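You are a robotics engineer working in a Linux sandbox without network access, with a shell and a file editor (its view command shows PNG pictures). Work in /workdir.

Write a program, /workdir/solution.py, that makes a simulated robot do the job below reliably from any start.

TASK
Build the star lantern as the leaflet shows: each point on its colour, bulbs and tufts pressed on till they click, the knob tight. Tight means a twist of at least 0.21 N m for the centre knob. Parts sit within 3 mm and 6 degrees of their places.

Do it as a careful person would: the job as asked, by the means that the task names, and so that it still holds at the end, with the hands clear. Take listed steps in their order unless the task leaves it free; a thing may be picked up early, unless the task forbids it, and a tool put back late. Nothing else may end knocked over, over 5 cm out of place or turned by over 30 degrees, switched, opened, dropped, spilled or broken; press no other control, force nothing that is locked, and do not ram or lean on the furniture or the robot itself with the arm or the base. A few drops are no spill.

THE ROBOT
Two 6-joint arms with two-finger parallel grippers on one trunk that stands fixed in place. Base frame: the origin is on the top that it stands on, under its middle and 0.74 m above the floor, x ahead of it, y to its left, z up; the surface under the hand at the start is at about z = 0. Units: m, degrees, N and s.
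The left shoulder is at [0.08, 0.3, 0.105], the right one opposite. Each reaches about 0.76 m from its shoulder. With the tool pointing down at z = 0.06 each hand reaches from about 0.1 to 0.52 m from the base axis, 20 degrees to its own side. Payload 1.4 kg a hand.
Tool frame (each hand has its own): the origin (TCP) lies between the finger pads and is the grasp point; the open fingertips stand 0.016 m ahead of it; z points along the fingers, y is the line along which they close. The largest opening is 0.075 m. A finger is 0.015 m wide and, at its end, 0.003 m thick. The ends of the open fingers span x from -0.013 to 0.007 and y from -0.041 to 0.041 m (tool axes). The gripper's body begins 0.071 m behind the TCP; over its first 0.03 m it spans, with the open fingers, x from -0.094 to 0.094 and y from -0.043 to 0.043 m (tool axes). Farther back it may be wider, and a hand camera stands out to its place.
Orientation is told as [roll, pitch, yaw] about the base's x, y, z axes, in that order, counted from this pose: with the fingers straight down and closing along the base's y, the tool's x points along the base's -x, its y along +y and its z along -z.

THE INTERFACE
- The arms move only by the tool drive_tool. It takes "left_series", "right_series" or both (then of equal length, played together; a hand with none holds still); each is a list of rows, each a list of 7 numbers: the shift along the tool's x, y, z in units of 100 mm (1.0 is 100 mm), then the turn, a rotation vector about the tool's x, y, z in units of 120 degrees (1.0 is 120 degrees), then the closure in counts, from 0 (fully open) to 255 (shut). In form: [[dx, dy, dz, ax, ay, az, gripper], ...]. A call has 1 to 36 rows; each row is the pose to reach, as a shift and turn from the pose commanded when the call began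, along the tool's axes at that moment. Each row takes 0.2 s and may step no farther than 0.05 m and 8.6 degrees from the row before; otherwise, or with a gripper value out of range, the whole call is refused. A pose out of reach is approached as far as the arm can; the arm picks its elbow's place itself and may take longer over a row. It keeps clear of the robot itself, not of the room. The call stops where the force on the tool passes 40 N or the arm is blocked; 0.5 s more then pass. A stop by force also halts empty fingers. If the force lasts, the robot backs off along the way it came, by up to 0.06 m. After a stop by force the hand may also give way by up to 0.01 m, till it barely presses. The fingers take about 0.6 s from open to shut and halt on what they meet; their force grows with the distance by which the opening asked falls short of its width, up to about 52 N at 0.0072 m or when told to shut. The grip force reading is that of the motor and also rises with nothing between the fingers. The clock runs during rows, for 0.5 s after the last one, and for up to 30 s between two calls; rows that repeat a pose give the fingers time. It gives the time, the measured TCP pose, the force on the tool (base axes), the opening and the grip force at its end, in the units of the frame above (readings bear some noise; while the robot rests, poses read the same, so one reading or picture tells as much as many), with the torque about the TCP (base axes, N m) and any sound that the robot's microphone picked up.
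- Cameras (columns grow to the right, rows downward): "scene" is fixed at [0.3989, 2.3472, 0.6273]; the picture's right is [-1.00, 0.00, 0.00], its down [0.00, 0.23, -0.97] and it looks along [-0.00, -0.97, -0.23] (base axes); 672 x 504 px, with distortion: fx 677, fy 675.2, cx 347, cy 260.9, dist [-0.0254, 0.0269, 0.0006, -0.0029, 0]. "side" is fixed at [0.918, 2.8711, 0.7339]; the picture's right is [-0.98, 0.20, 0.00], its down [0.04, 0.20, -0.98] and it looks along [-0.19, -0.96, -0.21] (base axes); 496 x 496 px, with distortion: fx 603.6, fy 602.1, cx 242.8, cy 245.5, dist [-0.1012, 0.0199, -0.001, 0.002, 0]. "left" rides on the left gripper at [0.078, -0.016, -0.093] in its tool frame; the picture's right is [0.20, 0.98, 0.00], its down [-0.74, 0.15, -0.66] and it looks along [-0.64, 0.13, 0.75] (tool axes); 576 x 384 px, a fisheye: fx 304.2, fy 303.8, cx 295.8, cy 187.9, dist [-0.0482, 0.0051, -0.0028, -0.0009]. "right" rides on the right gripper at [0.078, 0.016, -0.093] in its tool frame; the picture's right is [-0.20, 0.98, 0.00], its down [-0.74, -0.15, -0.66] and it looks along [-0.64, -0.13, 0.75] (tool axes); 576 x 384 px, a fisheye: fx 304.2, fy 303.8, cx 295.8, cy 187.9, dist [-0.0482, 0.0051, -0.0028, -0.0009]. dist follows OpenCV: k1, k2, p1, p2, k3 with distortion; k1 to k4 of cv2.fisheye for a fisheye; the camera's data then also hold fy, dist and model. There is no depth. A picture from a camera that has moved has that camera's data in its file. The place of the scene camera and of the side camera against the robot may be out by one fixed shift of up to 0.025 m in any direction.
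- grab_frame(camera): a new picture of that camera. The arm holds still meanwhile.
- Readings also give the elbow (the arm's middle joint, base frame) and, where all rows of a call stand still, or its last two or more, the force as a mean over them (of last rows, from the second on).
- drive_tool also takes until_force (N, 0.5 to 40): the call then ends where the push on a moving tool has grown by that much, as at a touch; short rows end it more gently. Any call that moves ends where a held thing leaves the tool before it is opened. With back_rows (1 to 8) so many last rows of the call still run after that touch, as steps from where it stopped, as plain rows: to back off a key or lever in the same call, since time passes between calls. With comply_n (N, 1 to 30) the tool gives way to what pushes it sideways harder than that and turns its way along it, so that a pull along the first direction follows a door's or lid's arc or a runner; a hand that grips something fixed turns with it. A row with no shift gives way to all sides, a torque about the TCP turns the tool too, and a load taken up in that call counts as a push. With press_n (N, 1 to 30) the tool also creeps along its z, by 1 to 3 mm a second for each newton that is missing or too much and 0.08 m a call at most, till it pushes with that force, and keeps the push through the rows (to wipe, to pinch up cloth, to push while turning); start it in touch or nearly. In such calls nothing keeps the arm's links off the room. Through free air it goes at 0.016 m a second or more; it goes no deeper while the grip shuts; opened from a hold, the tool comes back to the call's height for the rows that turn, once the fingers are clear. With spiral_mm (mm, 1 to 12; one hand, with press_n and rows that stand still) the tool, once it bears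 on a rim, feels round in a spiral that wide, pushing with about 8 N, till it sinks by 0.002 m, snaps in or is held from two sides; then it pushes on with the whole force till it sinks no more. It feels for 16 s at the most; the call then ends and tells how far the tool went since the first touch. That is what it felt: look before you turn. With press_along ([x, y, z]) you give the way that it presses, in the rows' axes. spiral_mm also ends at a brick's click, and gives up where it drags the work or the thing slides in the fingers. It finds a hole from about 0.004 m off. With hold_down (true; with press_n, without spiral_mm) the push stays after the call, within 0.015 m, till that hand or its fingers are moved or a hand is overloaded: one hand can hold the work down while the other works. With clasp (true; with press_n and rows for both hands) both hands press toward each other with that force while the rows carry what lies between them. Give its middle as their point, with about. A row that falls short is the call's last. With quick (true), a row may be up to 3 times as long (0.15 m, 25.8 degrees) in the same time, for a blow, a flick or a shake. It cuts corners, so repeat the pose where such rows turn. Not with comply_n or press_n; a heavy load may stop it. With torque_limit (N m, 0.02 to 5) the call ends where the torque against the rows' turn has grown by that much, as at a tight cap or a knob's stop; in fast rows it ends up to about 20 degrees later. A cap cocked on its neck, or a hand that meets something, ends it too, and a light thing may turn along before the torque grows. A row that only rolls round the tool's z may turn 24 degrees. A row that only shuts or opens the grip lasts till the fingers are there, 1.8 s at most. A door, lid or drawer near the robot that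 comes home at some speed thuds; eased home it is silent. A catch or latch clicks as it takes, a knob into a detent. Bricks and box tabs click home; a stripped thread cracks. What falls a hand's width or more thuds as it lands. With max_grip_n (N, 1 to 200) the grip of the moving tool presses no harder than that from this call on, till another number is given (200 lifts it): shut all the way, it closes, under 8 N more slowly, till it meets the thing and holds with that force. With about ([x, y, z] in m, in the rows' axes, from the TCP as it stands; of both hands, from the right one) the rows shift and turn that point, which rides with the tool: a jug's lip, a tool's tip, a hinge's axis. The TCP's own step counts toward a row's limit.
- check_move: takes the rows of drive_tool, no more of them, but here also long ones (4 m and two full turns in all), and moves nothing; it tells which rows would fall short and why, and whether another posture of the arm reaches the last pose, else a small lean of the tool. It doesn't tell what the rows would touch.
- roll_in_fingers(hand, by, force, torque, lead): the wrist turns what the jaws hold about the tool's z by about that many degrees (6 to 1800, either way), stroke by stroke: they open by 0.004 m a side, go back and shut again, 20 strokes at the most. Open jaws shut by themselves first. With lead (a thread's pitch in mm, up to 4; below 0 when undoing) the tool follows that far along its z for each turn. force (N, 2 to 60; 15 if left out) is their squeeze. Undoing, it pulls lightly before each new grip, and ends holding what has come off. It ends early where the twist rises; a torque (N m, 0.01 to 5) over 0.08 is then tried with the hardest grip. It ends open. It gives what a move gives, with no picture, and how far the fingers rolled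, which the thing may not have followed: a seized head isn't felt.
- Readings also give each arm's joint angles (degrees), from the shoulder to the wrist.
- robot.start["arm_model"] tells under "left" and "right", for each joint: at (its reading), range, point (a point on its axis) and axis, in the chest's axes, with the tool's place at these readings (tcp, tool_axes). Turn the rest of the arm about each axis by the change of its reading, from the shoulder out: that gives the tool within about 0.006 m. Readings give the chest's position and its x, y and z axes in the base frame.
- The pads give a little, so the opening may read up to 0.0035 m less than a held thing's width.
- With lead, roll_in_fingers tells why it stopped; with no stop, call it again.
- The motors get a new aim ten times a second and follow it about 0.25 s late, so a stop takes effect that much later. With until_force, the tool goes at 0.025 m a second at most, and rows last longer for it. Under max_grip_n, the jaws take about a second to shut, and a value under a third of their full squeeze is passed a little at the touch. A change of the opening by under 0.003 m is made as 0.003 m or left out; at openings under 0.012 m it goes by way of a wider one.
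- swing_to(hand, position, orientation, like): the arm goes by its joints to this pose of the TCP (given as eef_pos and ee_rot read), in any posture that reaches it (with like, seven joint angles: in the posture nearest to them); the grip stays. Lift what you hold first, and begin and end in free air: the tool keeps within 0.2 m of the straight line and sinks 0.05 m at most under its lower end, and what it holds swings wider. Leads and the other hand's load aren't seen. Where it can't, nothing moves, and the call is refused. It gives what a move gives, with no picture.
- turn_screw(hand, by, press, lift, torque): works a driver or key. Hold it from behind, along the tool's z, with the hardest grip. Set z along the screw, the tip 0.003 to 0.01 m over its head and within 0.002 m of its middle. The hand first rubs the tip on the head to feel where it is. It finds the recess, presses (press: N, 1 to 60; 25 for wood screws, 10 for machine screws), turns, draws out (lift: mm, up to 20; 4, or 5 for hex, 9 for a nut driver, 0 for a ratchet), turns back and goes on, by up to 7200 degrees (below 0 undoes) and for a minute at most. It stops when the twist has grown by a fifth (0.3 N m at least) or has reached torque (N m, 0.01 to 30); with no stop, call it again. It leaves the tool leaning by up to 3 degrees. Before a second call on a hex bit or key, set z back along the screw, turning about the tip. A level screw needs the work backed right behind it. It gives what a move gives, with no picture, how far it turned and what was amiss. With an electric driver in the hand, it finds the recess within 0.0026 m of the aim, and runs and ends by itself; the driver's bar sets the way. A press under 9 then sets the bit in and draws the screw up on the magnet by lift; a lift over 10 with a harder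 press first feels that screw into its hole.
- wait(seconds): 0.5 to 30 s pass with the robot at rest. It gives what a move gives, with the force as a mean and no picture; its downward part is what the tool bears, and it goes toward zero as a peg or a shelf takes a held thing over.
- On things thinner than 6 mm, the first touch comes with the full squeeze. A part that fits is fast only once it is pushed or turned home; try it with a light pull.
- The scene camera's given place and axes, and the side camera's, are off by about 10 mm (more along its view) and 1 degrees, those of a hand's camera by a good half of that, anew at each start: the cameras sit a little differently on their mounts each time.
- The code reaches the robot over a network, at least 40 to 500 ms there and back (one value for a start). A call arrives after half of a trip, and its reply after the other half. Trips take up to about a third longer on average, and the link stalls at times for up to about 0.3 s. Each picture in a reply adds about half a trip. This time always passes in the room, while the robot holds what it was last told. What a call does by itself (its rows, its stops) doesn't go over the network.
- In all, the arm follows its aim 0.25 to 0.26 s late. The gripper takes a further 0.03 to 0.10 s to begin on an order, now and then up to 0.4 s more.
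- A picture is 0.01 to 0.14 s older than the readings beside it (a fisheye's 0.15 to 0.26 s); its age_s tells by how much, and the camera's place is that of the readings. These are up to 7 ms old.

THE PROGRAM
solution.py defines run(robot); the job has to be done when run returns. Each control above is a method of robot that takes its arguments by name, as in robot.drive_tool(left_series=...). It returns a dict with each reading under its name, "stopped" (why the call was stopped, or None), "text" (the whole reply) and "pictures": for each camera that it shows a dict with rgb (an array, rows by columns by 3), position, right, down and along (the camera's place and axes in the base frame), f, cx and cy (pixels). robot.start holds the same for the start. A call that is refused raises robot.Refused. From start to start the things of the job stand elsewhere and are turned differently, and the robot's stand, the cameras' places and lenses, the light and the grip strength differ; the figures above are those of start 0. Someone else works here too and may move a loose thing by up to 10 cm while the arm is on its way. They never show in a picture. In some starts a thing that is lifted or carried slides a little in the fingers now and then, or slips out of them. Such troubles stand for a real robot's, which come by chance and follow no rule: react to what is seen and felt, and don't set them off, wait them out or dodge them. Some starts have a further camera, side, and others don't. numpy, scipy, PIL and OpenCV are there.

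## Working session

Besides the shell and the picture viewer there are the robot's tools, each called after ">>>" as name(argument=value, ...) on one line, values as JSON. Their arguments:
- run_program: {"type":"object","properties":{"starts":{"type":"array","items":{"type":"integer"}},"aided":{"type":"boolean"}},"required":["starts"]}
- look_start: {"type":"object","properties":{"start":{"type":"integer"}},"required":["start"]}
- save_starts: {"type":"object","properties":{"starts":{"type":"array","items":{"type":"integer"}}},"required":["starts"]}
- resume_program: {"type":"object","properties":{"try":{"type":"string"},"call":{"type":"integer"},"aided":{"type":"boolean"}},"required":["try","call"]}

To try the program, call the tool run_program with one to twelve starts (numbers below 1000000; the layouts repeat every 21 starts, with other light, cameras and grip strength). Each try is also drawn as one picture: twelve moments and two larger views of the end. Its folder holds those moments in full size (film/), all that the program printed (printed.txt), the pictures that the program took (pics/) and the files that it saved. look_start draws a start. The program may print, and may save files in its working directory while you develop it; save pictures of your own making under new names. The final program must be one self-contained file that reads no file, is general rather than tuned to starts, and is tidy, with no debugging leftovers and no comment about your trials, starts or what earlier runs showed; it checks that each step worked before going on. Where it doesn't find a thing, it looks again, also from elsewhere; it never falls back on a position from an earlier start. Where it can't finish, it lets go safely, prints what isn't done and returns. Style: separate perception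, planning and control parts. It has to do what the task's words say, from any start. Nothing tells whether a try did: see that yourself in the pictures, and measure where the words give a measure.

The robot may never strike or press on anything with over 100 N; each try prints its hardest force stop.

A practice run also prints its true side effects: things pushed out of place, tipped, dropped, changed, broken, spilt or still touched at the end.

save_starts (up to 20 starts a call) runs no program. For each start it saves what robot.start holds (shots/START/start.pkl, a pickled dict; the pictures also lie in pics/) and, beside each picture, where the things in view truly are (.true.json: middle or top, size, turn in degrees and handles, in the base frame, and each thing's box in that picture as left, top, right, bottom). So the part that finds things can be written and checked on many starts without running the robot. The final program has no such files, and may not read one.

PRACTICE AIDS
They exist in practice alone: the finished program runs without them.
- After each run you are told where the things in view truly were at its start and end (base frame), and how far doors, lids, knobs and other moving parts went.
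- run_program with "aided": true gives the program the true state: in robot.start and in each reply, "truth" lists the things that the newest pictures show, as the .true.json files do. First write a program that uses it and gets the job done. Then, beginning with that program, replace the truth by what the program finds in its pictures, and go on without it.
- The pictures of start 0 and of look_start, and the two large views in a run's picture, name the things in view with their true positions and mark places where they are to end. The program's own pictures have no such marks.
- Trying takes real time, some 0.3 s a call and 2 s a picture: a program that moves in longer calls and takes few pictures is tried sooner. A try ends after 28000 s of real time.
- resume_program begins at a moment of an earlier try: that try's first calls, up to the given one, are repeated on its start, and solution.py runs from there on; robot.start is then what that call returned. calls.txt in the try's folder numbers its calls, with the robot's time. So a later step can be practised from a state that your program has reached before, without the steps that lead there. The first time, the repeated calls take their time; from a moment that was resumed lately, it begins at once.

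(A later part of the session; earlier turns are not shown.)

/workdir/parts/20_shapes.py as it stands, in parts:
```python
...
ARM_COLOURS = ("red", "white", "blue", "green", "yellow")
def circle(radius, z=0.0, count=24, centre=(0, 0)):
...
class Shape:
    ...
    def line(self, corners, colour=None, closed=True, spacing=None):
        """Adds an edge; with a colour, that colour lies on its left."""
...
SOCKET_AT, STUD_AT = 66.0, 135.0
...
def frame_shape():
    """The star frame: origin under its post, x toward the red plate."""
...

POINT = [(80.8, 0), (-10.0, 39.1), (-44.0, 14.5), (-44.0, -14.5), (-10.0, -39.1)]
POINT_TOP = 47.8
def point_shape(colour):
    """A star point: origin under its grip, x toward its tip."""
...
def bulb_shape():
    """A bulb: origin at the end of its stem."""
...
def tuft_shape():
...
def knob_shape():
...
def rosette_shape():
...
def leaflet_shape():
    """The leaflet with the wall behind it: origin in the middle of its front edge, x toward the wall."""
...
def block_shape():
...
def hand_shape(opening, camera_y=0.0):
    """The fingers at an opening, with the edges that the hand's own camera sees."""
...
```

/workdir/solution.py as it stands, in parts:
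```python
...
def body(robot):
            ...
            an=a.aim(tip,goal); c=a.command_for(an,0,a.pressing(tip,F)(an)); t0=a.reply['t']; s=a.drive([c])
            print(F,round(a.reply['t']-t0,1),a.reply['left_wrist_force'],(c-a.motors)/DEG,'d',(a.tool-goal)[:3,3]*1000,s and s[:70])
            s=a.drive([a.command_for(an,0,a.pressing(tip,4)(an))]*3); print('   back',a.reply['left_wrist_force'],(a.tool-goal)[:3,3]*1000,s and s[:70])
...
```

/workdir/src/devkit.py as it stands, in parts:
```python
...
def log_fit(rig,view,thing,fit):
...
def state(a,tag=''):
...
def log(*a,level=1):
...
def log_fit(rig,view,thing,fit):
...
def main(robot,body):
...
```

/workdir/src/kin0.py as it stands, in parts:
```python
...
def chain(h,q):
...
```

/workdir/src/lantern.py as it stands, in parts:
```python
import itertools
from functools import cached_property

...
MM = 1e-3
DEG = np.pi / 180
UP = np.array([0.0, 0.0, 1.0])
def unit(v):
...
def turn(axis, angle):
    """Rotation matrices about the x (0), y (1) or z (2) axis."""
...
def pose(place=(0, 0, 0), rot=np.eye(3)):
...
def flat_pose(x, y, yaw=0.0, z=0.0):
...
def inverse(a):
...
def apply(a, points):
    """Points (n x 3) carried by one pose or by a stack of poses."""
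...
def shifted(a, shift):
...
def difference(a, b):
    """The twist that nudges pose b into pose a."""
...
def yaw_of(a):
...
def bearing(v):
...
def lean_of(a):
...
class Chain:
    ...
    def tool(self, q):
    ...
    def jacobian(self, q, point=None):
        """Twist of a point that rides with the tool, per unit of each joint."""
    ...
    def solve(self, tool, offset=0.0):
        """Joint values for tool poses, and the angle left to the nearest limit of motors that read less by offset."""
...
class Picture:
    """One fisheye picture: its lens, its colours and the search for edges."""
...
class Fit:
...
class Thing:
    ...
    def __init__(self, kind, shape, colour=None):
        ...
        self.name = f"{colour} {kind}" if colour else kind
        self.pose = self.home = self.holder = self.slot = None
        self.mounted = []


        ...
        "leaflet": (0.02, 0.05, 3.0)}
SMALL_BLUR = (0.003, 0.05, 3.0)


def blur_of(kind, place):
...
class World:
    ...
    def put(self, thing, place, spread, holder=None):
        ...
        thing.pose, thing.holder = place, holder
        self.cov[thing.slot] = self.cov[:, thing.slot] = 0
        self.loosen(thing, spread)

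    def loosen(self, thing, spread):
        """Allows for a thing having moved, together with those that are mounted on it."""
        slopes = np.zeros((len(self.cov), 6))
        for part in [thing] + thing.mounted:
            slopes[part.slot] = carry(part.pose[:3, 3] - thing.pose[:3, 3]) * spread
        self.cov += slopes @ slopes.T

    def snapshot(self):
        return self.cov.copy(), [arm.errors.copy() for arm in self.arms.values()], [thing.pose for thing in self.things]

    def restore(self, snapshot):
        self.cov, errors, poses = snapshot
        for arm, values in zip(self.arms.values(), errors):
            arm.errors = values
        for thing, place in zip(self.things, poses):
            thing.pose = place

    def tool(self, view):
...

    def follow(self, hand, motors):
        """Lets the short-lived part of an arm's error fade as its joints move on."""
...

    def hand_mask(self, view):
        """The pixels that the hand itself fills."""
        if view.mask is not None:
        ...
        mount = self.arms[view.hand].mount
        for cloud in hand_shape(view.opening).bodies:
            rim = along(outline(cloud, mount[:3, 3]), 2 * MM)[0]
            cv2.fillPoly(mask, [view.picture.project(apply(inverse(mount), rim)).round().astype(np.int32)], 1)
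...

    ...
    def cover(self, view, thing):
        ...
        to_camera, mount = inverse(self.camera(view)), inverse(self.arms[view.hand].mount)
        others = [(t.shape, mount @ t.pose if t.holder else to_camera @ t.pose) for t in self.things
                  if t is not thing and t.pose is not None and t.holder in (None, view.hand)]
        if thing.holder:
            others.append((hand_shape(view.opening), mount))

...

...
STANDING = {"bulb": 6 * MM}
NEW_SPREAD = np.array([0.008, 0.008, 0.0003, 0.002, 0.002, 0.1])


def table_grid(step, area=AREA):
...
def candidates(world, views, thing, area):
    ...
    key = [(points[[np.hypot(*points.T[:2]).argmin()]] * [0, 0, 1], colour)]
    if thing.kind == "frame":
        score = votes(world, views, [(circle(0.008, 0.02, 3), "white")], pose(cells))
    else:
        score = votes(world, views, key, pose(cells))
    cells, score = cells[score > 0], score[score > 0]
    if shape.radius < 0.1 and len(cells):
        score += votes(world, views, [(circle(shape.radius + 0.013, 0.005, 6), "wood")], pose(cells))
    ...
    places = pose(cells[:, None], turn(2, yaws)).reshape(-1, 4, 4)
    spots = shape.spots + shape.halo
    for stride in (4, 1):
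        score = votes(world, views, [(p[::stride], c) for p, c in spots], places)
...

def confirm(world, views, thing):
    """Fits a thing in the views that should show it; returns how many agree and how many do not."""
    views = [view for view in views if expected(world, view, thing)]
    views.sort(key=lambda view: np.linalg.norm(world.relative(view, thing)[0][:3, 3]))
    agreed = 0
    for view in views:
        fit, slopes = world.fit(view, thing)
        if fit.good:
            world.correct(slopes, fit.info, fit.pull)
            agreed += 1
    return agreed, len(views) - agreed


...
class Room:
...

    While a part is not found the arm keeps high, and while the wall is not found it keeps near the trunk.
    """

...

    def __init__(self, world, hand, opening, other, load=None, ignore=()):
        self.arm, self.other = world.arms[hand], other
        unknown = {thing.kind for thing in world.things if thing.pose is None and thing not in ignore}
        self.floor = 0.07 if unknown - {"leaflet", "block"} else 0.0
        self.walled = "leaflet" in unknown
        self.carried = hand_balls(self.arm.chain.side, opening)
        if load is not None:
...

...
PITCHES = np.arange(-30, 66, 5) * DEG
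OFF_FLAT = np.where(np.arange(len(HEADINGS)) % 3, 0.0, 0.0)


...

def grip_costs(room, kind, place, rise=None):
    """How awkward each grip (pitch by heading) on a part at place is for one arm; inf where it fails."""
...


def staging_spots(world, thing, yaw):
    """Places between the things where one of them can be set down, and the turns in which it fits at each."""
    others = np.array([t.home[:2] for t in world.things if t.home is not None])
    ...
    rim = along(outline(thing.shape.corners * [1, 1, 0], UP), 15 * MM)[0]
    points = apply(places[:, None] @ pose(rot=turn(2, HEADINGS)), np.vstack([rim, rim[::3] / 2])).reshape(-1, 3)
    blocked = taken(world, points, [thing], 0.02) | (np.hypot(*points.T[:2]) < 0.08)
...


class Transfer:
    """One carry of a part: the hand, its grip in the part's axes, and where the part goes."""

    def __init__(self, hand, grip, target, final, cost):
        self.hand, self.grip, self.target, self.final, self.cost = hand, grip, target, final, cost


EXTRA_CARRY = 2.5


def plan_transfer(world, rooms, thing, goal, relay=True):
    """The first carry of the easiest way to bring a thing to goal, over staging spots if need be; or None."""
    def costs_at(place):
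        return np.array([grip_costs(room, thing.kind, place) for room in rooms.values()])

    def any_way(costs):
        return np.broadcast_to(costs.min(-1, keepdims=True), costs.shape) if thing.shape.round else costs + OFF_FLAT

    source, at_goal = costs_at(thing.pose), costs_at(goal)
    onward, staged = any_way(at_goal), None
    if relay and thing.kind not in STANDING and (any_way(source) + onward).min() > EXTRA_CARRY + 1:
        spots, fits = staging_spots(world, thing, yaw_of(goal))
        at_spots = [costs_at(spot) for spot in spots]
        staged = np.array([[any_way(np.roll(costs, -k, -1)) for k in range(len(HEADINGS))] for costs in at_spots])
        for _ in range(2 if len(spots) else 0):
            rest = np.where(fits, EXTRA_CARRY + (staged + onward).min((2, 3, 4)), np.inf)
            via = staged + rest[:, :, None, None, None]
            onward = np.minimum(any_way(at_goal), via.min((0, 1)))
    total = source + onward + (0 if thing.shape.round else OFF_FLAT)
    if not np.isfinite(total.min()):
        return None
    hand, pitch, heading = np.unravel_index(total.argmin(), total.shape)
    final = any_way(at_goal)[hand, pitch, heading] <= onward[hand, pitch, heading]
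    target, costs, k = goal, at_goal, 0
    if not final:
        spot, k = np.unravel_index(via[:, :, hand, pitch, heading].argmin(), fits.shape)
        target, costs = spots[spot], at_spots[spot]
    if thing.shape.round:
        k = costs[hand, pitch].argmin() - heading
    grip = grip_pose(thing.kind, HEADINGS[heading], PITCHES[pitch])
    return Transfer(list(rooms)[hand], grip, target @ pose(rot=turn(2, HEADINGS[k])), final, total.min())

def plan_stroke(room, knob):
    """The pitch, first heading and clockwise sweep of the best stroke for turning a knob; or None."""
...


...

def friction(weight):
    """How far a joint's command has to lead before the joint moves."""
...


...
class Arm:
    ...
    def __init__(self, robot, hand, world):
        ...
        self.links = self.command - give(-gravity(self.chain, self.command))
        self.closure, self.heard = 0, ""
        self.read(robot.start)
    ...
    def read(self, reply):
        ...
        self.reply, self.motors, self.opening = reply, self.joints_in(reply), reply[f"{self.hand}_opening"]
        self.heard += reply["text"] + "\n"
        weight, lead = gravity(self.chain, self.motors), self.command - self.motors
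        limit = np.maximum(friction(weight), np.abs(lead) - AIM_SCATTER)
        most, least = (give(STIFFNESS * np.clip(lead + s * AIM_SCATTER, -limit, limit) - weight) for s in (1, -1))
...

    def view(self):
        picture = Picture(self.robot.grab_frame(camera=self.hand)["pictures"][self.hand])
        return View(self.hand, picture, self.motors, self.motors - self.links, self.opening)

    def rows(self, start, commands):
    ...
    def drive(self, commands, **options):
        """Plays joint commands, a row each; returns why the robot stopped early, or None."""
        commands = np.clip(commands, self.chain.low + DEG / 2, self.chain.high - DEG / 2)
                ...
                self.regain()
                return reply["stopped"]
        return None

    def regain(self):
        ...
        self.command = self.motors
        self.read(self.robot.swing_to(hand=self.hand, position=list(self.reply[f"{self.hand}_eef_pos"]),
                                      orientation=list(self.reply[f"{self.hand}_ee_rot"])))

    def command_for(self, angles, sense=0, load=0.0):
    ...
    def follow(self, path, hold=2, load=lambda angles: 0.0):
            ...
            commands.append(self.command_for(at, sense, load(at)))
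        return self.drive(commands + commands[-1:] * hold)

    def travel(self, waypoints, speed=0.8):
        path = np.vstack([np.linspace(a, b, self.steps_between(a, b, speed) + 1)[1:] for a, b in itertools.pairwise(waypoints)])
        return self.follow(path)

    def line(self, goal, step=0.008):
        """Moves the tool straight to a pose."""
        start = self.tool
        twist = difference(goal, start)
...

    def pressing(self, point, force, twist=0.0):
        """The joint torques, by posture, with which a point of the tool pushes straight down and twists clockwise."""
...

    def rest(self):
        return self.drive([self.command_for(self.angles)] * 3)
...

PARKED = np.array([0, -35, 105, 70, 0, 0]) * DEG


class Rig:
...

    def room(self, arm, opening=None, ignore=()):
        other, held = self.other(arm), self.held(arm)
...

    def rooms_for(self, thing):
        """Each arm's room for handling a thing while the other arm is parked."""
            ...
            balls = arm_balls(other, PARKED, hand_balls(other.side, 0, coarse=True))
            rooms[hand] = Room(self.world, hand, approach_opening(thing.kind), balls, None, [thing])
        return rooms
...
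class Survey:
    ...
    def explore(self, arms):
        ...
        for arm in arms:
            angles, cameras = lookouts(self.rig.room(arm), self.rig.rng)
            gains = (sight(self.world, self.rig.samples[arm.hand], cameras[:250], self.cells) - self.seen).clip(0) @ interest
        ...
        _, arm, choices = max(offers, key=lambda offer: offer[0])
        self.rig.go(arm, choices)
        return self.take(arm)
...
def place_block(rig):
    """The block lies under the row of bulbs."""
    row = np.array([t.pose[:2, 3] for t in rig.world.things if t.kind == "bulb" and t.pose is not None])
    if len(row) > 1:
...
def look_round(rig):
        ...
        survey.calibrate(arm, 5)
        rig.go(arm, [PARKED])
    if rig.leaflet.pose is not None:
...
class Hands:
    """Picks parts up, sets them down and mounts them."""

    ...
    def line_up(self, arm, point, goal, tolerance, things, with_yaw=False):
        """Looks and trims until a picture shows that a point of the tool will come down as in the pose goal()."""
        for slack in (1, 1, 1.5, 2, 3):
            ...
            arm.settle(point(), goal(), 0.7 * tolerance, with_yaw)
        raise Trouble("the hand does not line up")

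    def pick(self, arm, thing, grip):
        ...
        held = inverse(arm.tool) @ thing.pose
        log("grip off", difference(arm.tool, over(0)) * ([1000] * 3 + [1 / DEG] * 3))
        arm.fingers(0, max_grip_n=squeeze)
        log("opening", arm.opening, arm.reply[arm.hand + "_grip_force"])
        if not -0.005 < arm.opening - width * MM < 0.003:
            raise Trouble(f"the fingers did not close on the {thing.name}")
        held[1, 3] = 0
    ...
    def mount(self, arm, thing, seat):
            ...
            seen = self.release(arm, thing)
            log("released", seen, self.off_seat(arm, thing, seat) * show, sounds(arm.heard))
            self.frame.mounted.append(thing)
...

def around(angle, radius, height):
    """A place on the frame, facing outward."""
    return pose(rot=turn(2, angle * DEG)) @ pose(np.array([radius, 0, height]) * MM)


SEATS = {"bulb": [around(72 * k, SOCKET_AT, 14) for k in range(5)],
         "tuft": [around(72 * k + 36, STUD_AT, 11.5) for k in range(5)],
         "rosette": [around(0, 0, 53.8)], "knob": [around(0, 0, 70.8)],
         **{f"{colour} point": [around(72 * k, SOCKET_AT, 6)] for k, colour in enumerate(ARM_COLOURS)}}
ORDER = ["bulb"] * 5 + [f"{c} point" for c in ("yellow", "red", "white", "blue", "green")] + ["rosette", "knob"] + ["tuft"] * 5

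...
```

>>> resume_program(try="022_start0", call=882)

```text
start 0: the program ran to its end; ended at 1626 s after 53 calls; force stops 0; side effects: none; picture: runs/026_start0/film.png
truly, at the start (base frame, m): star frame middle [0.471, 0.162, 0.039], turned -129.0 degrees; red star point middle [0.639, 0.358, 0.032], turned 45.0 degrees; yellow star point middle [0.35, -0.033, 0.032], turned -42.0 degrees; green star point middle [0.718, 0.282, 0.032], turned 49.0 degrees; blue star point middle [0.531, 0.47, 0.032], turned 47.0 degrees; white star point middle [0.303, -0.145, 0.032], turned -48.0 degrees; centre rosette middle [0.194, -0.241, 0.009], turned -152.0 degrees; lantern bulb middle [0.236, 0.254, 0.022], turned -132.0 degrees; lantern bulb middle [0.208, 0.222, 0.022], turned -132.0 degrees; lantern bulb middle [0.18, 0.191, 0.022], turned -132.0 degrees; lantern bulb middle [0.152, 0.16, 0.022], turned -132.0 degrees; lantern bulb middle [0.125, 0.128, 0.022], turned -132.0 degrees; tinsel tuft middle [0.264, 0.083, 0.014], turned -130.0 degrees; tinsel tuft middle [0.208, 0.046, 0.014], turned -111.0 degrees; tinsel tuft middle [0.239, -0.028, 0.014], turned -138.0 degrees; tinsel tuft middle [0.182, -0.13, 0.014], turned -134.0 degrees
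truly, at the end (base frame, m): star frame middle [0.469, 0.162, 0.039], turned -129.0 degrees; red star point middle [0.531, 0.112, 0.038], turned -39.0 degrees; yellow star point middle [0.434, 0.086, 0.038], turned -111.0 degrees; green star point middle [0.38, 0.17, 0.038], turned 177.0 degrees; blue star point middle [0.442, 0.247, 0.038], turned 106.0 degrees; white star point middle [0.535, 0.213, 0.038], turned 34.0 degrees; centre rosette middle [0.465, 0.166, 0.062], turned -100.0 degrees; tinsel tuft middle [0.512, 0.292, 0.025], turned -84.0 degrees; tinsel tuft middle [0.352, 0.092, 0.025], turned -77.0 degrees; tinsel tuft middle [0.599, 0.16, 0.025], turned -126.0 degrees; tinsel tuft middle [0.473, 0.052, 0.013], turned 57.0 degrees; tinsel tuft middle [0.359, 0.25, 0.025], turned -83.0 degrees; centre knob middle [0.464, 0.166, 0.081], turned -141.0 degrees; lantern leaflet middle [0.76, -0.02, 0.133], turned -134.0 degrees; bulb block middle [0.182, 0.19, 0.008], turned -132.0 degrees
```

```bash
cd /workdir && grep -v "fit #" runs/026_start0/log.txt | cut -c1-220
```

```text
r 0.4495206443786573 pitch 20 grip 34.8
20 1.1 [2.7, 0.4, 21.3] [ 0.09  6.24  4.53  3.55 -0.02  0.05] d [1.26 0.02 1.32] None
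   back [0.4, -0.6, 4.0] [0.16 0.13 0.27] None
24 1.1 [0.9, 0.5, 26.6] [0.11 8.29 4.83 4.41 0.01 0.03] d [1.27 0.12 6.12] None
   back [-0.1, 0.3, 4.8] [ 0.11 -0.01  0.19] None
28 1.3 [-0.9, 0.2, 27.8] [ 0.15  9.03  5.69  4.94 -0.09 -0.04] d [ 0.04 -0.15  2.16] None
   back [0.3, 0.1, 5.3] [-0.09 -0.05  0.1 ] None
32 1.3 [2.5, 0.5, 31.8] [-0.01 10.16  6.7   5.49 -0.12 -0.1 ] d [-0.03  0.09  2.09] None
   back [0.3, 0.3, 4.5] [ 0.21 -0.02  0.21] None
36 2.8 [0.1, -0.2, 0.8] [ 0.05 12.5   7.88  7.05 -0.27  0.05] d [ 0.3  -0.11 -0.29] stopped in row 4 (left hand): the arm was blocked; the commanded pose 
   back [-1.3, -0.2, 3.4] [ 0.26 -0.07 -0.25] None
40 2.7 [2.7, -0.1, 1.4] [ 0.02 13.25  8.03  8.72 -0.42 -0.12] d [-0.18 -0.28 -7.5 ] stopped in row 4 (left hand): the arm was blocked; the commanded pose 
   back [-0.1, -0.4, 0.2] [-0.19 -0.22 -7.31] None
[461.58 173.44]
r 0.5539474332303662 pitch 35 grip 35.2
20 1.6 [-3.0, 1.9, 19.6] [ 0.05  7.94  4.96  9.8   3.3  -0.3 ] d [-0.14  0.21  1.2 ] None
   back [-8.2, 2.6, 2.0] [-0.13  0.24 -0.  ] None
24 3.0 [-4.7, 2.3, 0.3] [-0.06 10.37  6.53 12.34  4.36 -0.06] d [ 0.04  0.16 -0.22] stopped in row 4 (left hand): the arm was blocked; the commanded pose 
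   back [5.3, -1.5, 5.7] [-0.15  0.2  -0.24] None
28 2.9 [-0.7, -0.3, 0.3] [-0.03 12.12  7.32 14.45  5.02 -0.11] d [-0.21  0.2  -0.34] stopped in row 4 (left hand): the arm was blocked; the commanded pose 
   back [1.1, -0.7, 4.9] [-0.3   0.3  -0.42] None
32 2.9 [-3.8, 1.2, -0.2] [-0.   13.75  8.27 16.72  5.69 -0.16] d [-0.23  0.22 -0.66] stopped in row 5 (left hand): the arm was blocked; the commanded pose 
   back [3.7, -1.3, 4.2] [-0.22  0.19 -0.43] None
36 2.9 [0.2, -0.2, 0.6] [-0.01 15.41  9.19 18.95  6.3  -0.22] d [-0.19  0.06 -0.7 ] stopped in row 5 (left hand): the arm was blocked; the commanded pose 
   back [1.1, -0.3, 4.4] [-0.33  0.16 -0.44] None
40 2.8 [-4.1, 2.5, 0.2] [-0.01 17.08 10.11 21.15  6.96 -0.19] d [-0.35  0.09 -0.74] stopped in row 6 (left hand): the arm was blocked; the commanded pose 
   back [2.8, -0.7, 4.1] [-0.49  0.19 -0.43] None
[462.17 173.11]
```

```bash
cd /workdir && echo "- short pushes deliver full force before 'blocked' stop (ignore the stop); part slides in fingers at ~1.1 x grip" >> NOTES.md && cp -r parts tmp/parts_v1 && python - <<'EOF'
import re
def sub(f,a,b,n=1):
    s=open('parts/'+f).read(); assert s.count(a)>=1,(f,a); open('parts/'+f,'w').write(s.replace(a,b,n))
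# ---- world
sub('40_world.py','''        self.pose = self.home = self.holder = self.slot = None
        self.mounted = []
''','''        self.pose = self.home = self.holder = self.seat = self.slot = None
        self.mounted = []

    @property
    def landmarks(self):
        """The large pieces by which the thing is located."""
        return [self] + [part for part in self.mounted if part.kind == "point"]
''')
sub('40_world.py','''SMALL_BLUR = (0.003, 0.05, 3.0)
''','''SMALL_BLUR = (0.003, 0.05, 3.0)
PLAY = np.array([0.6 * MM, 0.6 * MM, 0.4 * MM, 0.2 * DEG, 0.2 * DEG, 0.7 * DEG])
''')
sub('40_world.py','''        self.cov[thing.slot] = self.cov[:, thing.slot] = 0
        self.loosen(thing, spread)
''','''        self.cov[thing.slot] = self.cov[:, thing.slot] = 0
        for part in thing.mounted:
            self.attach(part, thing, part.seat)
        self.loosen(thing, spread)

    def attach(self, part, thing, seat):
        """Sets a part on a seat that is given in a thing's axes."""
        part.pose, part.holder, part.seat = thing.pose @ seat, None, seat
        link = carry(part.pose[:3, 3] - thing.pose[:3, 3])
        self.cov[part.slot] = link @ self.cov[thing.slot]
        self.cov[:, part.slot] = self.cov[:, thing.slot] @ link.T
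        self.loosen(part, PLAY)
        if part not in thing.mounted:
            thing.mounted.append(part)

    @staticmethod
    def forget(thing):
        for part in [thing] + thing.mounted:
            part.pose = part.holder = None
''')
sub('40_world.py','''    def follow(self, hand, motors):''','''    def touch(self, view, part, thing, excess):
        """Takes in that a held part rests on a thing, where the estimate has it higher by excess."""
        (held, held_slopes), (place, slopes) = self.relative(view, part), self.relative(view, thing)
        up = np.r_[self.camera(view)[2, :3], 0, 0, 0] / (0.6 * MM)
        self.correct(held_slopes - carry(held[:3, 3] - place[:3, 3]) @ slopes, np.outer(up, up), -up * excess / (0.6 * MM))

    def follow(self, hand, motors):''')
sub('40_world.py','''"""The pixels that the hand itself fills."""''','''"""The pixels that the hand and its load fill."""''')
sub('40_world.py','''        for cloud in hand_shape(view.opening).bodies:
''','''        load = [apply(t.pose, body) for t in self.things if t.holder == view.hand for body in t.shape.bodies]
        for cloud in hand_shape(view.opening).bodies + load:
''')
sub('40_world.py','''        others = [(t.shape, mount @ t.pose if t.holder else to_camera @ t.pose) for t in self.things
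                  if t is not thing and t.pose is not None and t.holder in (None, view.hand)]
''','''        others = [(t.shape, to_camera @ t.pose) for t in self.things if t is not thing and t.pose is not None and not t.holder]
''')
# ---- search
sub('45_search.py','''    if thing.kind == "frame":
        score = votes(world, views, [(circle(0.008, 0.02, 3), "white")], pose(cells))
    else:
        score = votes(world, views, key, pose(cells))
    cells, score = cells[score > 0], score[score > 0]
''','''    if thing.kind == "frame":
        key = [(circle(0.008, 0.02, 3), "white")]
    score = votes(world, views, key, pose(cells)) + (len(thing.landmarks) > 1)
    cells, score = cells[score > 0], score[score > 0]
''')
sub('45_search.py','''    spots = shape.spots + shape.halo
''','''    spots = [(p, c) for p, c in shape.spots + shape.halo if all(c != part.colour for part in thing.mounted)]
    spots += [(apply(part.seat, p), c) for part in thing.landmarks[1:] for p, c in part.shape.spots]
''')
sub('45_search.py','''    """Fits a thing in the views that should show it; returns how many agree and how many do not."""
    views = [view for view in views if expected(world, view, thing)]
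    views.sort(key=lambda view: np.linalg.norm(world.relative(view, thing)[0][:3, 3]))
    agreed = 0
    for view in views:
        fit, slopes = world.fit(view, thing)
        if fit.good:
            world.correct(slopes, fit.info, fit.pull)
            agreed += 1
    return agreed, len(views) - agreed
''','''    """Fits a thing in the views that should show it; returns how many fits agree and how many do not."""
    pairs = [(view, part) for view in views for part in thing.landmarks if expected(world, view, part)]
    pairs.sort(key=lambda pair: np.linalg.norm(world.relative(*pair)[0][:3, 3]))
    agreed = sum(track(world, view, part) for view, part in pairs)
    return agreed, len(pairs) - agreed
''')
sub('45_search.py','''def confirm(world, views, thing):''','''def track(world, view, thing):
    """Fits a thing in a view and takes that in; returns whether the view bears it out. A held part may have slid."""
    def slid():
        return np.linalg.norm(np.cross(fit.twist[:3], unit(fit.start[:3, 3]))) > 1.5 * MM or np.linalg.norm(fit.twist[3:]) > 5 * DEG

    fit, slopes = world.fit(view, thing)
    if thing.holder and (slid() or not fit.good):
        before, first = world.snapshot(), fit
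        world.loosen(thing, SLIDE_SPREAD)
        fit, slopes = world.fit(view, thing)
        if not (fit.good and slid()):
            world.restore(before)
            fit = first
        log("slide?", fit is not first, fit.twist * ([1000] * 3 + [1 / DEG] * 3))
    log_fit(world, view, thing, fit)
    if fit.good:
        world.correct(slopes, fit.info, fit.pull)
    return fit.good


def confirm(world, views, thing):''')
sub('45_search.py','''0.002, 0.002, 0.1])
''','''0.002, 0.002, 0.1])
SLIDE_SPREAD = np.array([3 * MM, 0.2 * MM, 3 * MM, 0.5 * DEG, 5 * DEG, 3 * DEG])
''')
# ---- room
sub('50_room.py','''    While a part is not found the arm keeps high, and while the wall is not found it keeps near the trunk.
''','''    The arm keeps above floor, and near the trunk for as long as the wall is not found.
''')
sub('50_room.py','''other, load=None, ignore=()):
        self.arm, self.other = world.arms[hand], other
        unknown = {thing.kind for thing in world.things if thing.pose is None and thing not in ignore}
        self.floor = 0.07 if unknown - {"leaflet", "block"} else 0.0
        self.walled = "leaflet" in unknown
''','''other, load=None, ignore=(), floor=0.0):
        self.arm, self.other, self.floor = world.arms[hand], other, floor
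        self.walled = any(thing.kind == "leaflet" and thing.pose is None for thing in world.things)
''')
# ---- control
sub('60_control.py','''def friction(weight):''','''class Missing(Trouble):
    """A thing is not where it was."""

    def __init__(self, thing):
        super().__init__(f"the {thing.name} is not where it was")
        self.thing = thing


def friction(weight):''')
sub('60_control.py','self.closure, self.heard = 0, ""','self.closure, self.clicks = 0, 0')
sub('60_control.py','''        self.heard += reply["text"] + "\\n"
''','''        self.clicks += any(line.startswith("heard:") and ("snap" in line or "click" in line) for line in reply["text"].splitlines())
''')
sub('60_control.py','''    def view(self):
        picture = Picture(self.robot.grab_frame(camera=self.hand)["pictures"][self.hand])
        return View(self.hand, picture, self.motors, self.motors - self.links, self.opening)
''','''    def state(self, picture=None):
        return View(self.hand, picture, self.motors, self.motors - self.links, self.opening)

    def view(self):
        return self.state(Picture(self.robot.grab_frame(camera=self.hand)["pictures"][self.hand]))

    def twist_about(self, point):
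        """The torque on the tool about the upright axis through a point."""
        force, torque = (self.reply[f"{self.hand}_wrist_{name}"] for name in ("force", "torque"))
        return torque[2] + np.cross(self.tool[:3, 3] - point, force)[2]
''')
sub('60_control.py','"""Plays joint commands, a row each; returns why the robot stopped early, or None."""','"""Plays joint commands, a row each."""')
sub('60_control.py','''                return reply["stopped"]
        return None
''','''                raise Trouble(reply["stopped"])
''')
sub('60_control.py','''        self.read(self.robot.swing_to(hand=self.hand, position=list(self.reply[f"{self.hand}_eef_pos"]),
                                      orientation=list(self.reply[f"{self.hand}_ee_rot"])))
''','''        with suppress(self.robot.Refused):
            self.read(self.robot.swing_to(hand=self.hand, position=list(self.reply[f"{self.hand}_eef_pos"]),
                                          orientation=list(self.reply[f"{self.hand}_ee_rot"])))
''')
sub('10_geometry.py','from functools','from contextlib import suppress\nfrom functools')
sub('60_control.py','        return self.drive(commands + commands[-1:] * hold)','        self.drive(commands + commands[-1:] * hold)')
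sub('60_control.py','''        return self.follow(path)
''','''        self.follow(path)
        if np.any(np.abs(self.command - self.motors) > friction(gravity(self.chain, self.motors)) + 2.5 * DEG):
            log("SHORT", (self.command - self.motors) / DEG)
            self.regain()
''')
s=open('parts/60_control.py').read()
s=s.replace('return self.follow(','self.follow(').replace('return self.drive(','self.drive(')
a=s.index('    def pressing('); b=s.index('    def rest(')
s=s[:a]+'''    def pressing(self, point, force):
        """The joint torques, by posture, with which a point of the tool pushes straight down."""
        return lambda angles: -force * self.chain.jacobian(angles, apply(self.chain.tool(angles), point[None])[0])[2]

    def push(self, point, goal, force, **options):
        """Pushes down with a point of the tool, where the tool pose goal has it. A stop only ends the push."""
        angles = self.aim(point, goal)
        with suppress(Trouble):
            self.drive([self.command_for(angles, 0, self.pressing(point, force)(angles))] * 3, **options)

    def rise(self, height):
        """Lifts the tool straight up, by as much of a height as the arm can."""
        tools = np.array([shifted(self.tool, UP * height * share) for share in (1, 0.75, 0.5, 0.25)])
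        self.line(tools[(self.calibration.solve(tools)[1] > 0).argmax()])

'''+s[b:]
open('parts/60_control.py','w').write(s)
# ---- grips
s=open('parts/55_grips.py').read()
a=s.index('def grip_costs('); b=s.index('def staging_spots(')
s=s[:a]+'''def tool_costs(room, tools, rise):
    """How awkward it is for one arm to come down by rise on each tool pose; inf where it fails."""
    low, low_margin = room.arm.solve(shifted(tools, UP * 0.008))
    high, high_margin = room.arm.solve(shifted(tools, UP * rise))
    margin = np.minimum(low_margin, high_margin)
    costs = np.full(margin.shape, np.inf)
    ok = margin > 2.5 * DEG
    if ok.any():
        gap = np.minimum(room.gap(low[ok]), room.gap(high[ok]) - 0.004)
        body = np.minimum(room.body_gap(low[ok]), room.body_gap(high[ok]))
        cost = ((np.arctan2(-tools[ok][:, 2, 0], -tools[ok][:, 2, 2]) - 10 * DEG) / (35 * DEG)) ** 2
        cost += (low[ok][:, 4] / (45 * DEG)) ** 2 + (low[ok][:, 5] / (130 * DEG)) ** 2
        cost += 3 * np.exp(-margin[ok] / (4 * DEG)) + 12 * np.exp(-gap / 0.004) + 8 * np.exp(-body / 0.014)
        costs[ok] = np.where((gap > 0.003) & (body > 0), cost, np.inf)
    return costs


def grip_costs(room, kind, place, rise=None):
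    """The cost of each grip (pitch by heading) on a part at place."""
    return tool_costs(room, place @ grip_pose(kind, HEADINGS, PITCHES[:, None]), rise or rise_of(kind))


def with_first_turn(kind, costs):
    """Costs by heading at a seat; the knob also needs the headings of its first turn."""
    return np.max([np.roll(costs, k, -1) for k in range(4 if kind == "knob" else 1)], axis=0)


'''+s[b:]
s=s.replace('OFF_FLAT = np.where(np.arange(len(HEADINGS)) % 3, 0.0, 0.0)\n','TURNS = pose(rot=turn(2, HEADINGS))\n')
s=s.replace('places[:, None] @ pose(rot=turn(2, HEADINGS))','places[:, None] @ TURNS')
a=s.index('class Transfer'); b=s.index('def plan_stroke(')
s=s[:a]+'''class Transfer:
    """One carry of a part: the hand, its grip in the part's axes, and the staging place unless it goes to its seat."""

    def __init__(self, hand, pitch, grip, staging, cost):
        self.hand, self.pitch, self.grip, self.staging, self.cost = hand, pitch, grip, staging, cost


EXTRA_CARRY = 2.5


def plan_transfer(world, rooms, thing, goal, failed=()):
    """The first carry of the easiest way to bring a thing to goal, over staging spots if need be; or None.

    Grips like those of the failed transfers are shunned.
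    """
    def costs_at(place):
        return np.array([grip_costs(room, thing.kind, place) for room in rooms.values()])

    def any_way(costs):
        return np.broadcast_to(costs.min(-1, keepdims=True), costs.shape) if thing.shape.round else costs

    source, at_goal = costs_at(thing.pose), any_way(with_first_turn(thing.kind, costs_at(goal)))
    for transfer in failed:
        source[list(rooms).index(transfer.hand), np.abs(PITCHES - transfer.pitch) < 8 * DEG] += 1.5
    onward, extra = at_goal, EXTRA_CARRY * (4 if thing.kind == "bulb" else 1)
    if (source + onward).min() > extra + 1:
        spots, fits = staging_spots(world, thing, yaw_of(goal))
        staged = np.array([[any_way(np.roll(costs, -k, -1)) for k in range(len(HEADINGS))] for costs in map(costs_at, spots)])
        for _ in range(2 if len(spots) else 0):
            via = staged + np.where(fits, extra + (staged + onward).min((2, 3, 4)), np.inf)[:, :, None, None, None]
            onward = np.minimum(at_goal, via.min((0, 1)))
    total = source + onward
    if not np.isfinite(total.min()):
        return None
    best = hand, pitch, heading = np.unravel_index(total.argmin(), total.shape)
    staging = None
    if onward[best] < at_goal[best]:
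        spot, k = np.unravel_index(via[:, :, hand, pitch, heading].argmin(), fits.shape)
        staging = spots[spot] @ TURNS[k]
    return Transfer(list(rooms)[hand], PITCHES[pitch], grip_pose(thing.kind, HEADINGS[heading], PITCHES[pitch]), staging, total.min())


def easiest_turn(room, thing, place, at_seat):
    """The pose at a place that is the easiest for the hand that holds a thing; None if it cannot get there."""
    places = place @ (TURNS if thing.shape.round else TURNS[:1])
    costs = tool_costs(room, places @ inverse(thing.pose), rise_of(thing.kind))
    costs = with_first_turn(thing.kind, costs) if at_seat else costs
    return places[costs.argmin()] if np.isfinite(costs.min()) else None


def easiest_spot(world, room, thing):
    """The free pose on the table that is the easiest for the hand that holds a thing; or None."""
    spots, fits = staging_spots(world, thing, 0.0)
    places = (spots[:, None] @ TURNS)[fits]
    costs = tool_costs(room, places @ inverse(thing.pose), rise_of(thing.kind))
    return places[costs.argmin()] if np.isfinite(costs).any() else None


'''+s[b:]
a=s.index('def plan_stroke(')
s=s[:a]+'''def plan_stroke(rooms, knob):
    """The hand, pitch, first heading and clockwise sweep of the best stroke for turning the knob; or None."""
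    strokes = []
    for hand, room in rooms.items():
        for pitch, row in zip(PITCHES, grip_costs(room, knob.kind, pose(knob.pose[:3, 3]), rise=0.015)):
            for first, heading in enumerate(HEADINGS):
                run = list(itertools.takewhile(lambda cost: cost < 6.5, np.roll(row[::-1], first + 1)[:14]))
                if len(run) > 2:
                    strokes.append((len(run) - 1.5 * np.mean(run), hand, pitch, heading, (len(run) - 1) * HEADINGS[1]))
    return max(strokes)[1:] if strokes else None
'''
open('parts/55_grips.py','w').write(s)
# ---- rig
sub('65_rig.py','''PARKED = np.array([0, -35, 105, 70, 0, 0]) * DEG
''','''PARKED = np.array([0, -35, 105, 70, 0, 0]) * DEG
TRAVEL_FLOOR, SEARCH_FLOOR = 0.02, 0.07
''')
s=open('parts/65_rig.py').read()
a=s.index('    def room('); b=s.index('    def rooms_for(')
s=s[:a]+'''    def room(self, arm, floor=TRAVEL_FLOOR):
        other, held = self.other(arm), self.held(arm)
        balls = arm_balls(other.chain, other.angles, hand_balls(other.chain.side, other.opening, coarse=True))
        return Room(self.world, arm.hand, arm.opening, balls, held and load_balls(held, held.pose), floor=floor)

    def go(self, arm, choices, floor=TRAVEL_FLOOR):
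        """Takes the arm to the first of these joint values that it finds a way to."""
        room = self.room(arm, floor)
        for angles in choices[:4]:
            route = room.route(arm.angles, angles, self.rng)
            if route is not None:
                arm.travel(route)
                return
        raise Trouble("there is no free way for the arm")

    def hover(self, arm, tool):
        """Takes the hand to a little above a tool pose."""
        angles, margins = arm.calibration.solve(np.array([shifted(tool, UP * h) for h in (0.04, 0.025, 0.012, 0)]))
        self.go(arm, angles[(margins > DEG) & (self.room(arm).body_gap(angles) > 0)])

    def look(self, arm, *things):
        """Takes a picture and fits these things and the lantern in it; returns those that it bears out."""
        view = arm.view()
        landmarks = [t for t in self.frame.landmarks if t.pose is not None and expected(self.world, view, t)]
        return [thing for thing in dict.fromkeys((*landmarks, *things)) if track(self.world, view, thing)]

    def check(self, arm, thing, *others):
        """Makes sure that a thing under the hand is where it is thought to be."""
        for height, spread in ((0, NUDGE / 2 if thing is self.frame else 4 * NUDGE), (0.03, 4 * NUDGE)):
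            if height:
                arm.rise(height)
            self.world.loosen(thing, spread)
            if set(self.look(arm, thing, *others)) & set(thing.landmarks):
                return
        raise Missing(thing)

    def park(self, arm):
        if np.abs(arm.angles - PARKED).max() > 8 * DEG:
            self.go(arm, [PARKED])

'''+s[b:]
s=s.replace("balls, None, [thing])","balls, ignore=[thing])").replace("TRAVEL_FLOOR, SEARCH_FLOOR = 0.02, 0.07\n","TRAVEL_FLOOR, SEARCH_FLOOR = 0.02, 0.07\nNUDGE = np.array([MM, MM, 0, 0, 0, 0.5 * DEG])\n")
open('parts/65_rig.py','w').write(s)
# ---- survey
s=open('parts/67_survey.py').read()
s=s.replace('self.rig.room(arm)','self.rig.room(arm, SEARCH_FLOOR)').replace('self.rig.go(arm, choices)','self.rig.go(arm, choices, SEARCH_FLOOR)').replace('rig.go(arm, [PARKED])','rig.go(arm, [PARKED], SEARCH_FLOOR)')
s=s.replace('''if t.kind == "bulb" and t.pose is not None])''','''if t.kind == "bulb" and t.pose is not None and t.seat is None])''')
s+='''

def look_for(rig, things, near=None):
    """Finds things of one kind anew: first round a place, then on the whole table."""
    arms = list(rig.arms.values())
    for area in ([near[:2, None] + [-0.14, 0.14]] if near is not None else []) + [AREA]:
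        survey = Survey(rig, area)
        if things[0] is rig.frame:
            found = survey.find_large(rig.frame, arms, 10)
        else:
            found = survey.find_small(things, arms, (12, 8, 8) if area is AREA else (3, 3))
        if found:
            break
    if things[0].kind == "bulb":
        place_block(rig)
    if all(thing.pose is None for thing in things):
        raise Trouble(f"the {things[0].name} is not to be seen")
'''
open('parts/67_survey.py','w').write(s)
EOF
cat > parts/68_skills.py <<'EOF'


# =============================================================================
# Handling the parts
# =============================================================================

HELD_SPREAD = np.array([1.0 * MM, 0.3 * MM, 0.6 * MM, 0.4 * DEG, 1.0 * DEG, 1.5 * DEG])
SET_SPREAD = np.array([2 * MM, 2 * MM, 0.5 * MM, 0.3 * DEG, 0.3 * DEG, 2 * DEG])
# The rims that each kind has to pass on the way down: height above its seat and the aim's tolerance (mm).
RIMS = {"bulb": [(10, 0.6)], "tuft": [(10.2, 0.6)], "point": [(50, 1.5), (7, 1.0)], "rosette": [(24.2, 0.6)], "knob": [(7, 0.6)]}
# Where to try for a hole in turn, ahead of the hand and to its left (mm).
TRIALS = ((0, 0), (0, 0), (-1.6, 0), (1.6, 0), (0, 1.6), (0, -1.6), (-3.2, 0), (3.2, 0))
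CLICK_FORCES = (10, 16, 22, 27, 32, 36, 39, 39)
THREAD_PITCH, TIGHT, SNUG = 1.25 * MM, 0.36, 0.08


class Hands:
    """Picks parts up, sets them down and mounts them."""

    def __init__(self, rig):
        self.rig, self.world, self.frame = rig, rig.world, rig.frame

    @staticmethod
    def grips(arm, thing):
        return -0.005 < arm.opening - GRIPS[thing.kind][1] * MM < 0.003

    def close_on(self, arm, thing):
        arm.fingers(0, max_grip_n=GRIPS[thing.kind][2])
        log("opening", arm.opening, arm.reply[arm.hand + "_grip_force"])
        if not self.grips(arm, thing):
            arm.fingers(approach_opening(thing.kind))
            raise Trouble(f"the fingers did not close on the {thing.name}")

    def line_up(self, arm, point, goal, tolerance, things, with_yaw=False):
        """Looks and trims until a picture shows that a point of the tool will come down as in the pose goal()."""
        for slack in (1, 1, 1.5, 2, 3):
            self.rig.look(arm, *things)
            log("miss", arm.miss(point(), goal(), with_yaw) * 1000)
            if arm.miss(point(), goal(), with_yaw) < slack * tolerance:
                return
            arm.settle(point(), goal(), 0.7 * tolerance, with_yaw)
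        raise Trouble("the hand does not line up")

    def pick(self, arm, thing, grip):
        def over(height):
            return shifted(thing.pose @ grip, UP * height)

        clear = thing.shape.height - GRIPS[thing.kind][0] * MM + 0.008
        arm.closure = closure_for(approach_opening(thing.kind))
        self.rig.hover(arm, over(clear))
        self.rig.check(arm, thing)
        arm.line(over(clear))
        self.rig.look(arm, thing)
        arm.line(over(0.005))
        self.line_up(arm, lambda: PAD, lambda: over(0), 0.0012, [thing])
        arm.dip(arm.aim(PAD, over(0.0005))[1])
        self.rig.look(arm, thing)
        held = inverse(arm.tool) @ thing.pose
        log("grip off", difference(arm.tool, over(0)) * ([1000] * 3 + [1 / DEG] * 3))
        self.close_on(arm, thing)
        held[1, 3] = 0
        self.world.put(thing, held, HELD_SPREAD * [1, 1, 1, 1, 1, 1 + 3 * (thing.kind == "point")], arm.hand)
        arm.rise(0.06)
        self.rig.look(arm, thing)
        log("held", difference(thing.pose, inverse(grip)) * ([1000] * 3 + [1 / DEG] * 3))
        if not self.grips(arm, thing):
            raise Trouble(f"the {thing.name} has slipped out")

    def release(self, arm, thing):
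        """Lets go and lifts the hand; returns whether a picture shows the thing where it was left."""
        arm.fingers((GRIPS[thing.kind][1] + 14) * MM)
        arm.rise(0.045)
        return thing in self.rig.look(arm, thing)

    def set_down(self, arm, thing, place):
        def over(height):
            return shifted(place @ inverse(thing.pose), UP * height)

        self.rig.hover(arm, over(0.03))
        self.rig.look(arm, thing)
        arm.line(over(0.006))
        arm.dip(arm.aim(thing.pose[:3, 3], over(-0.004))[1])
        arm.push(thing.pose[:3, 3], over(0), 2)
        arm.rest()
        now = arm.tool @ thing.pose
        log("set down", now[2, 3] * 1000, lean_of(now) / DEG)
        if now[2, 3] > 0.007:
            raise Trouble(f"something lies under the {thing.name}")
        self.world.put(thing, flat_pose(*now[:2, 3], yaw_of(now)), SET_SPREAD)
        self.release(arm, thing)

    def off_seat(self, arm, thing, seat):
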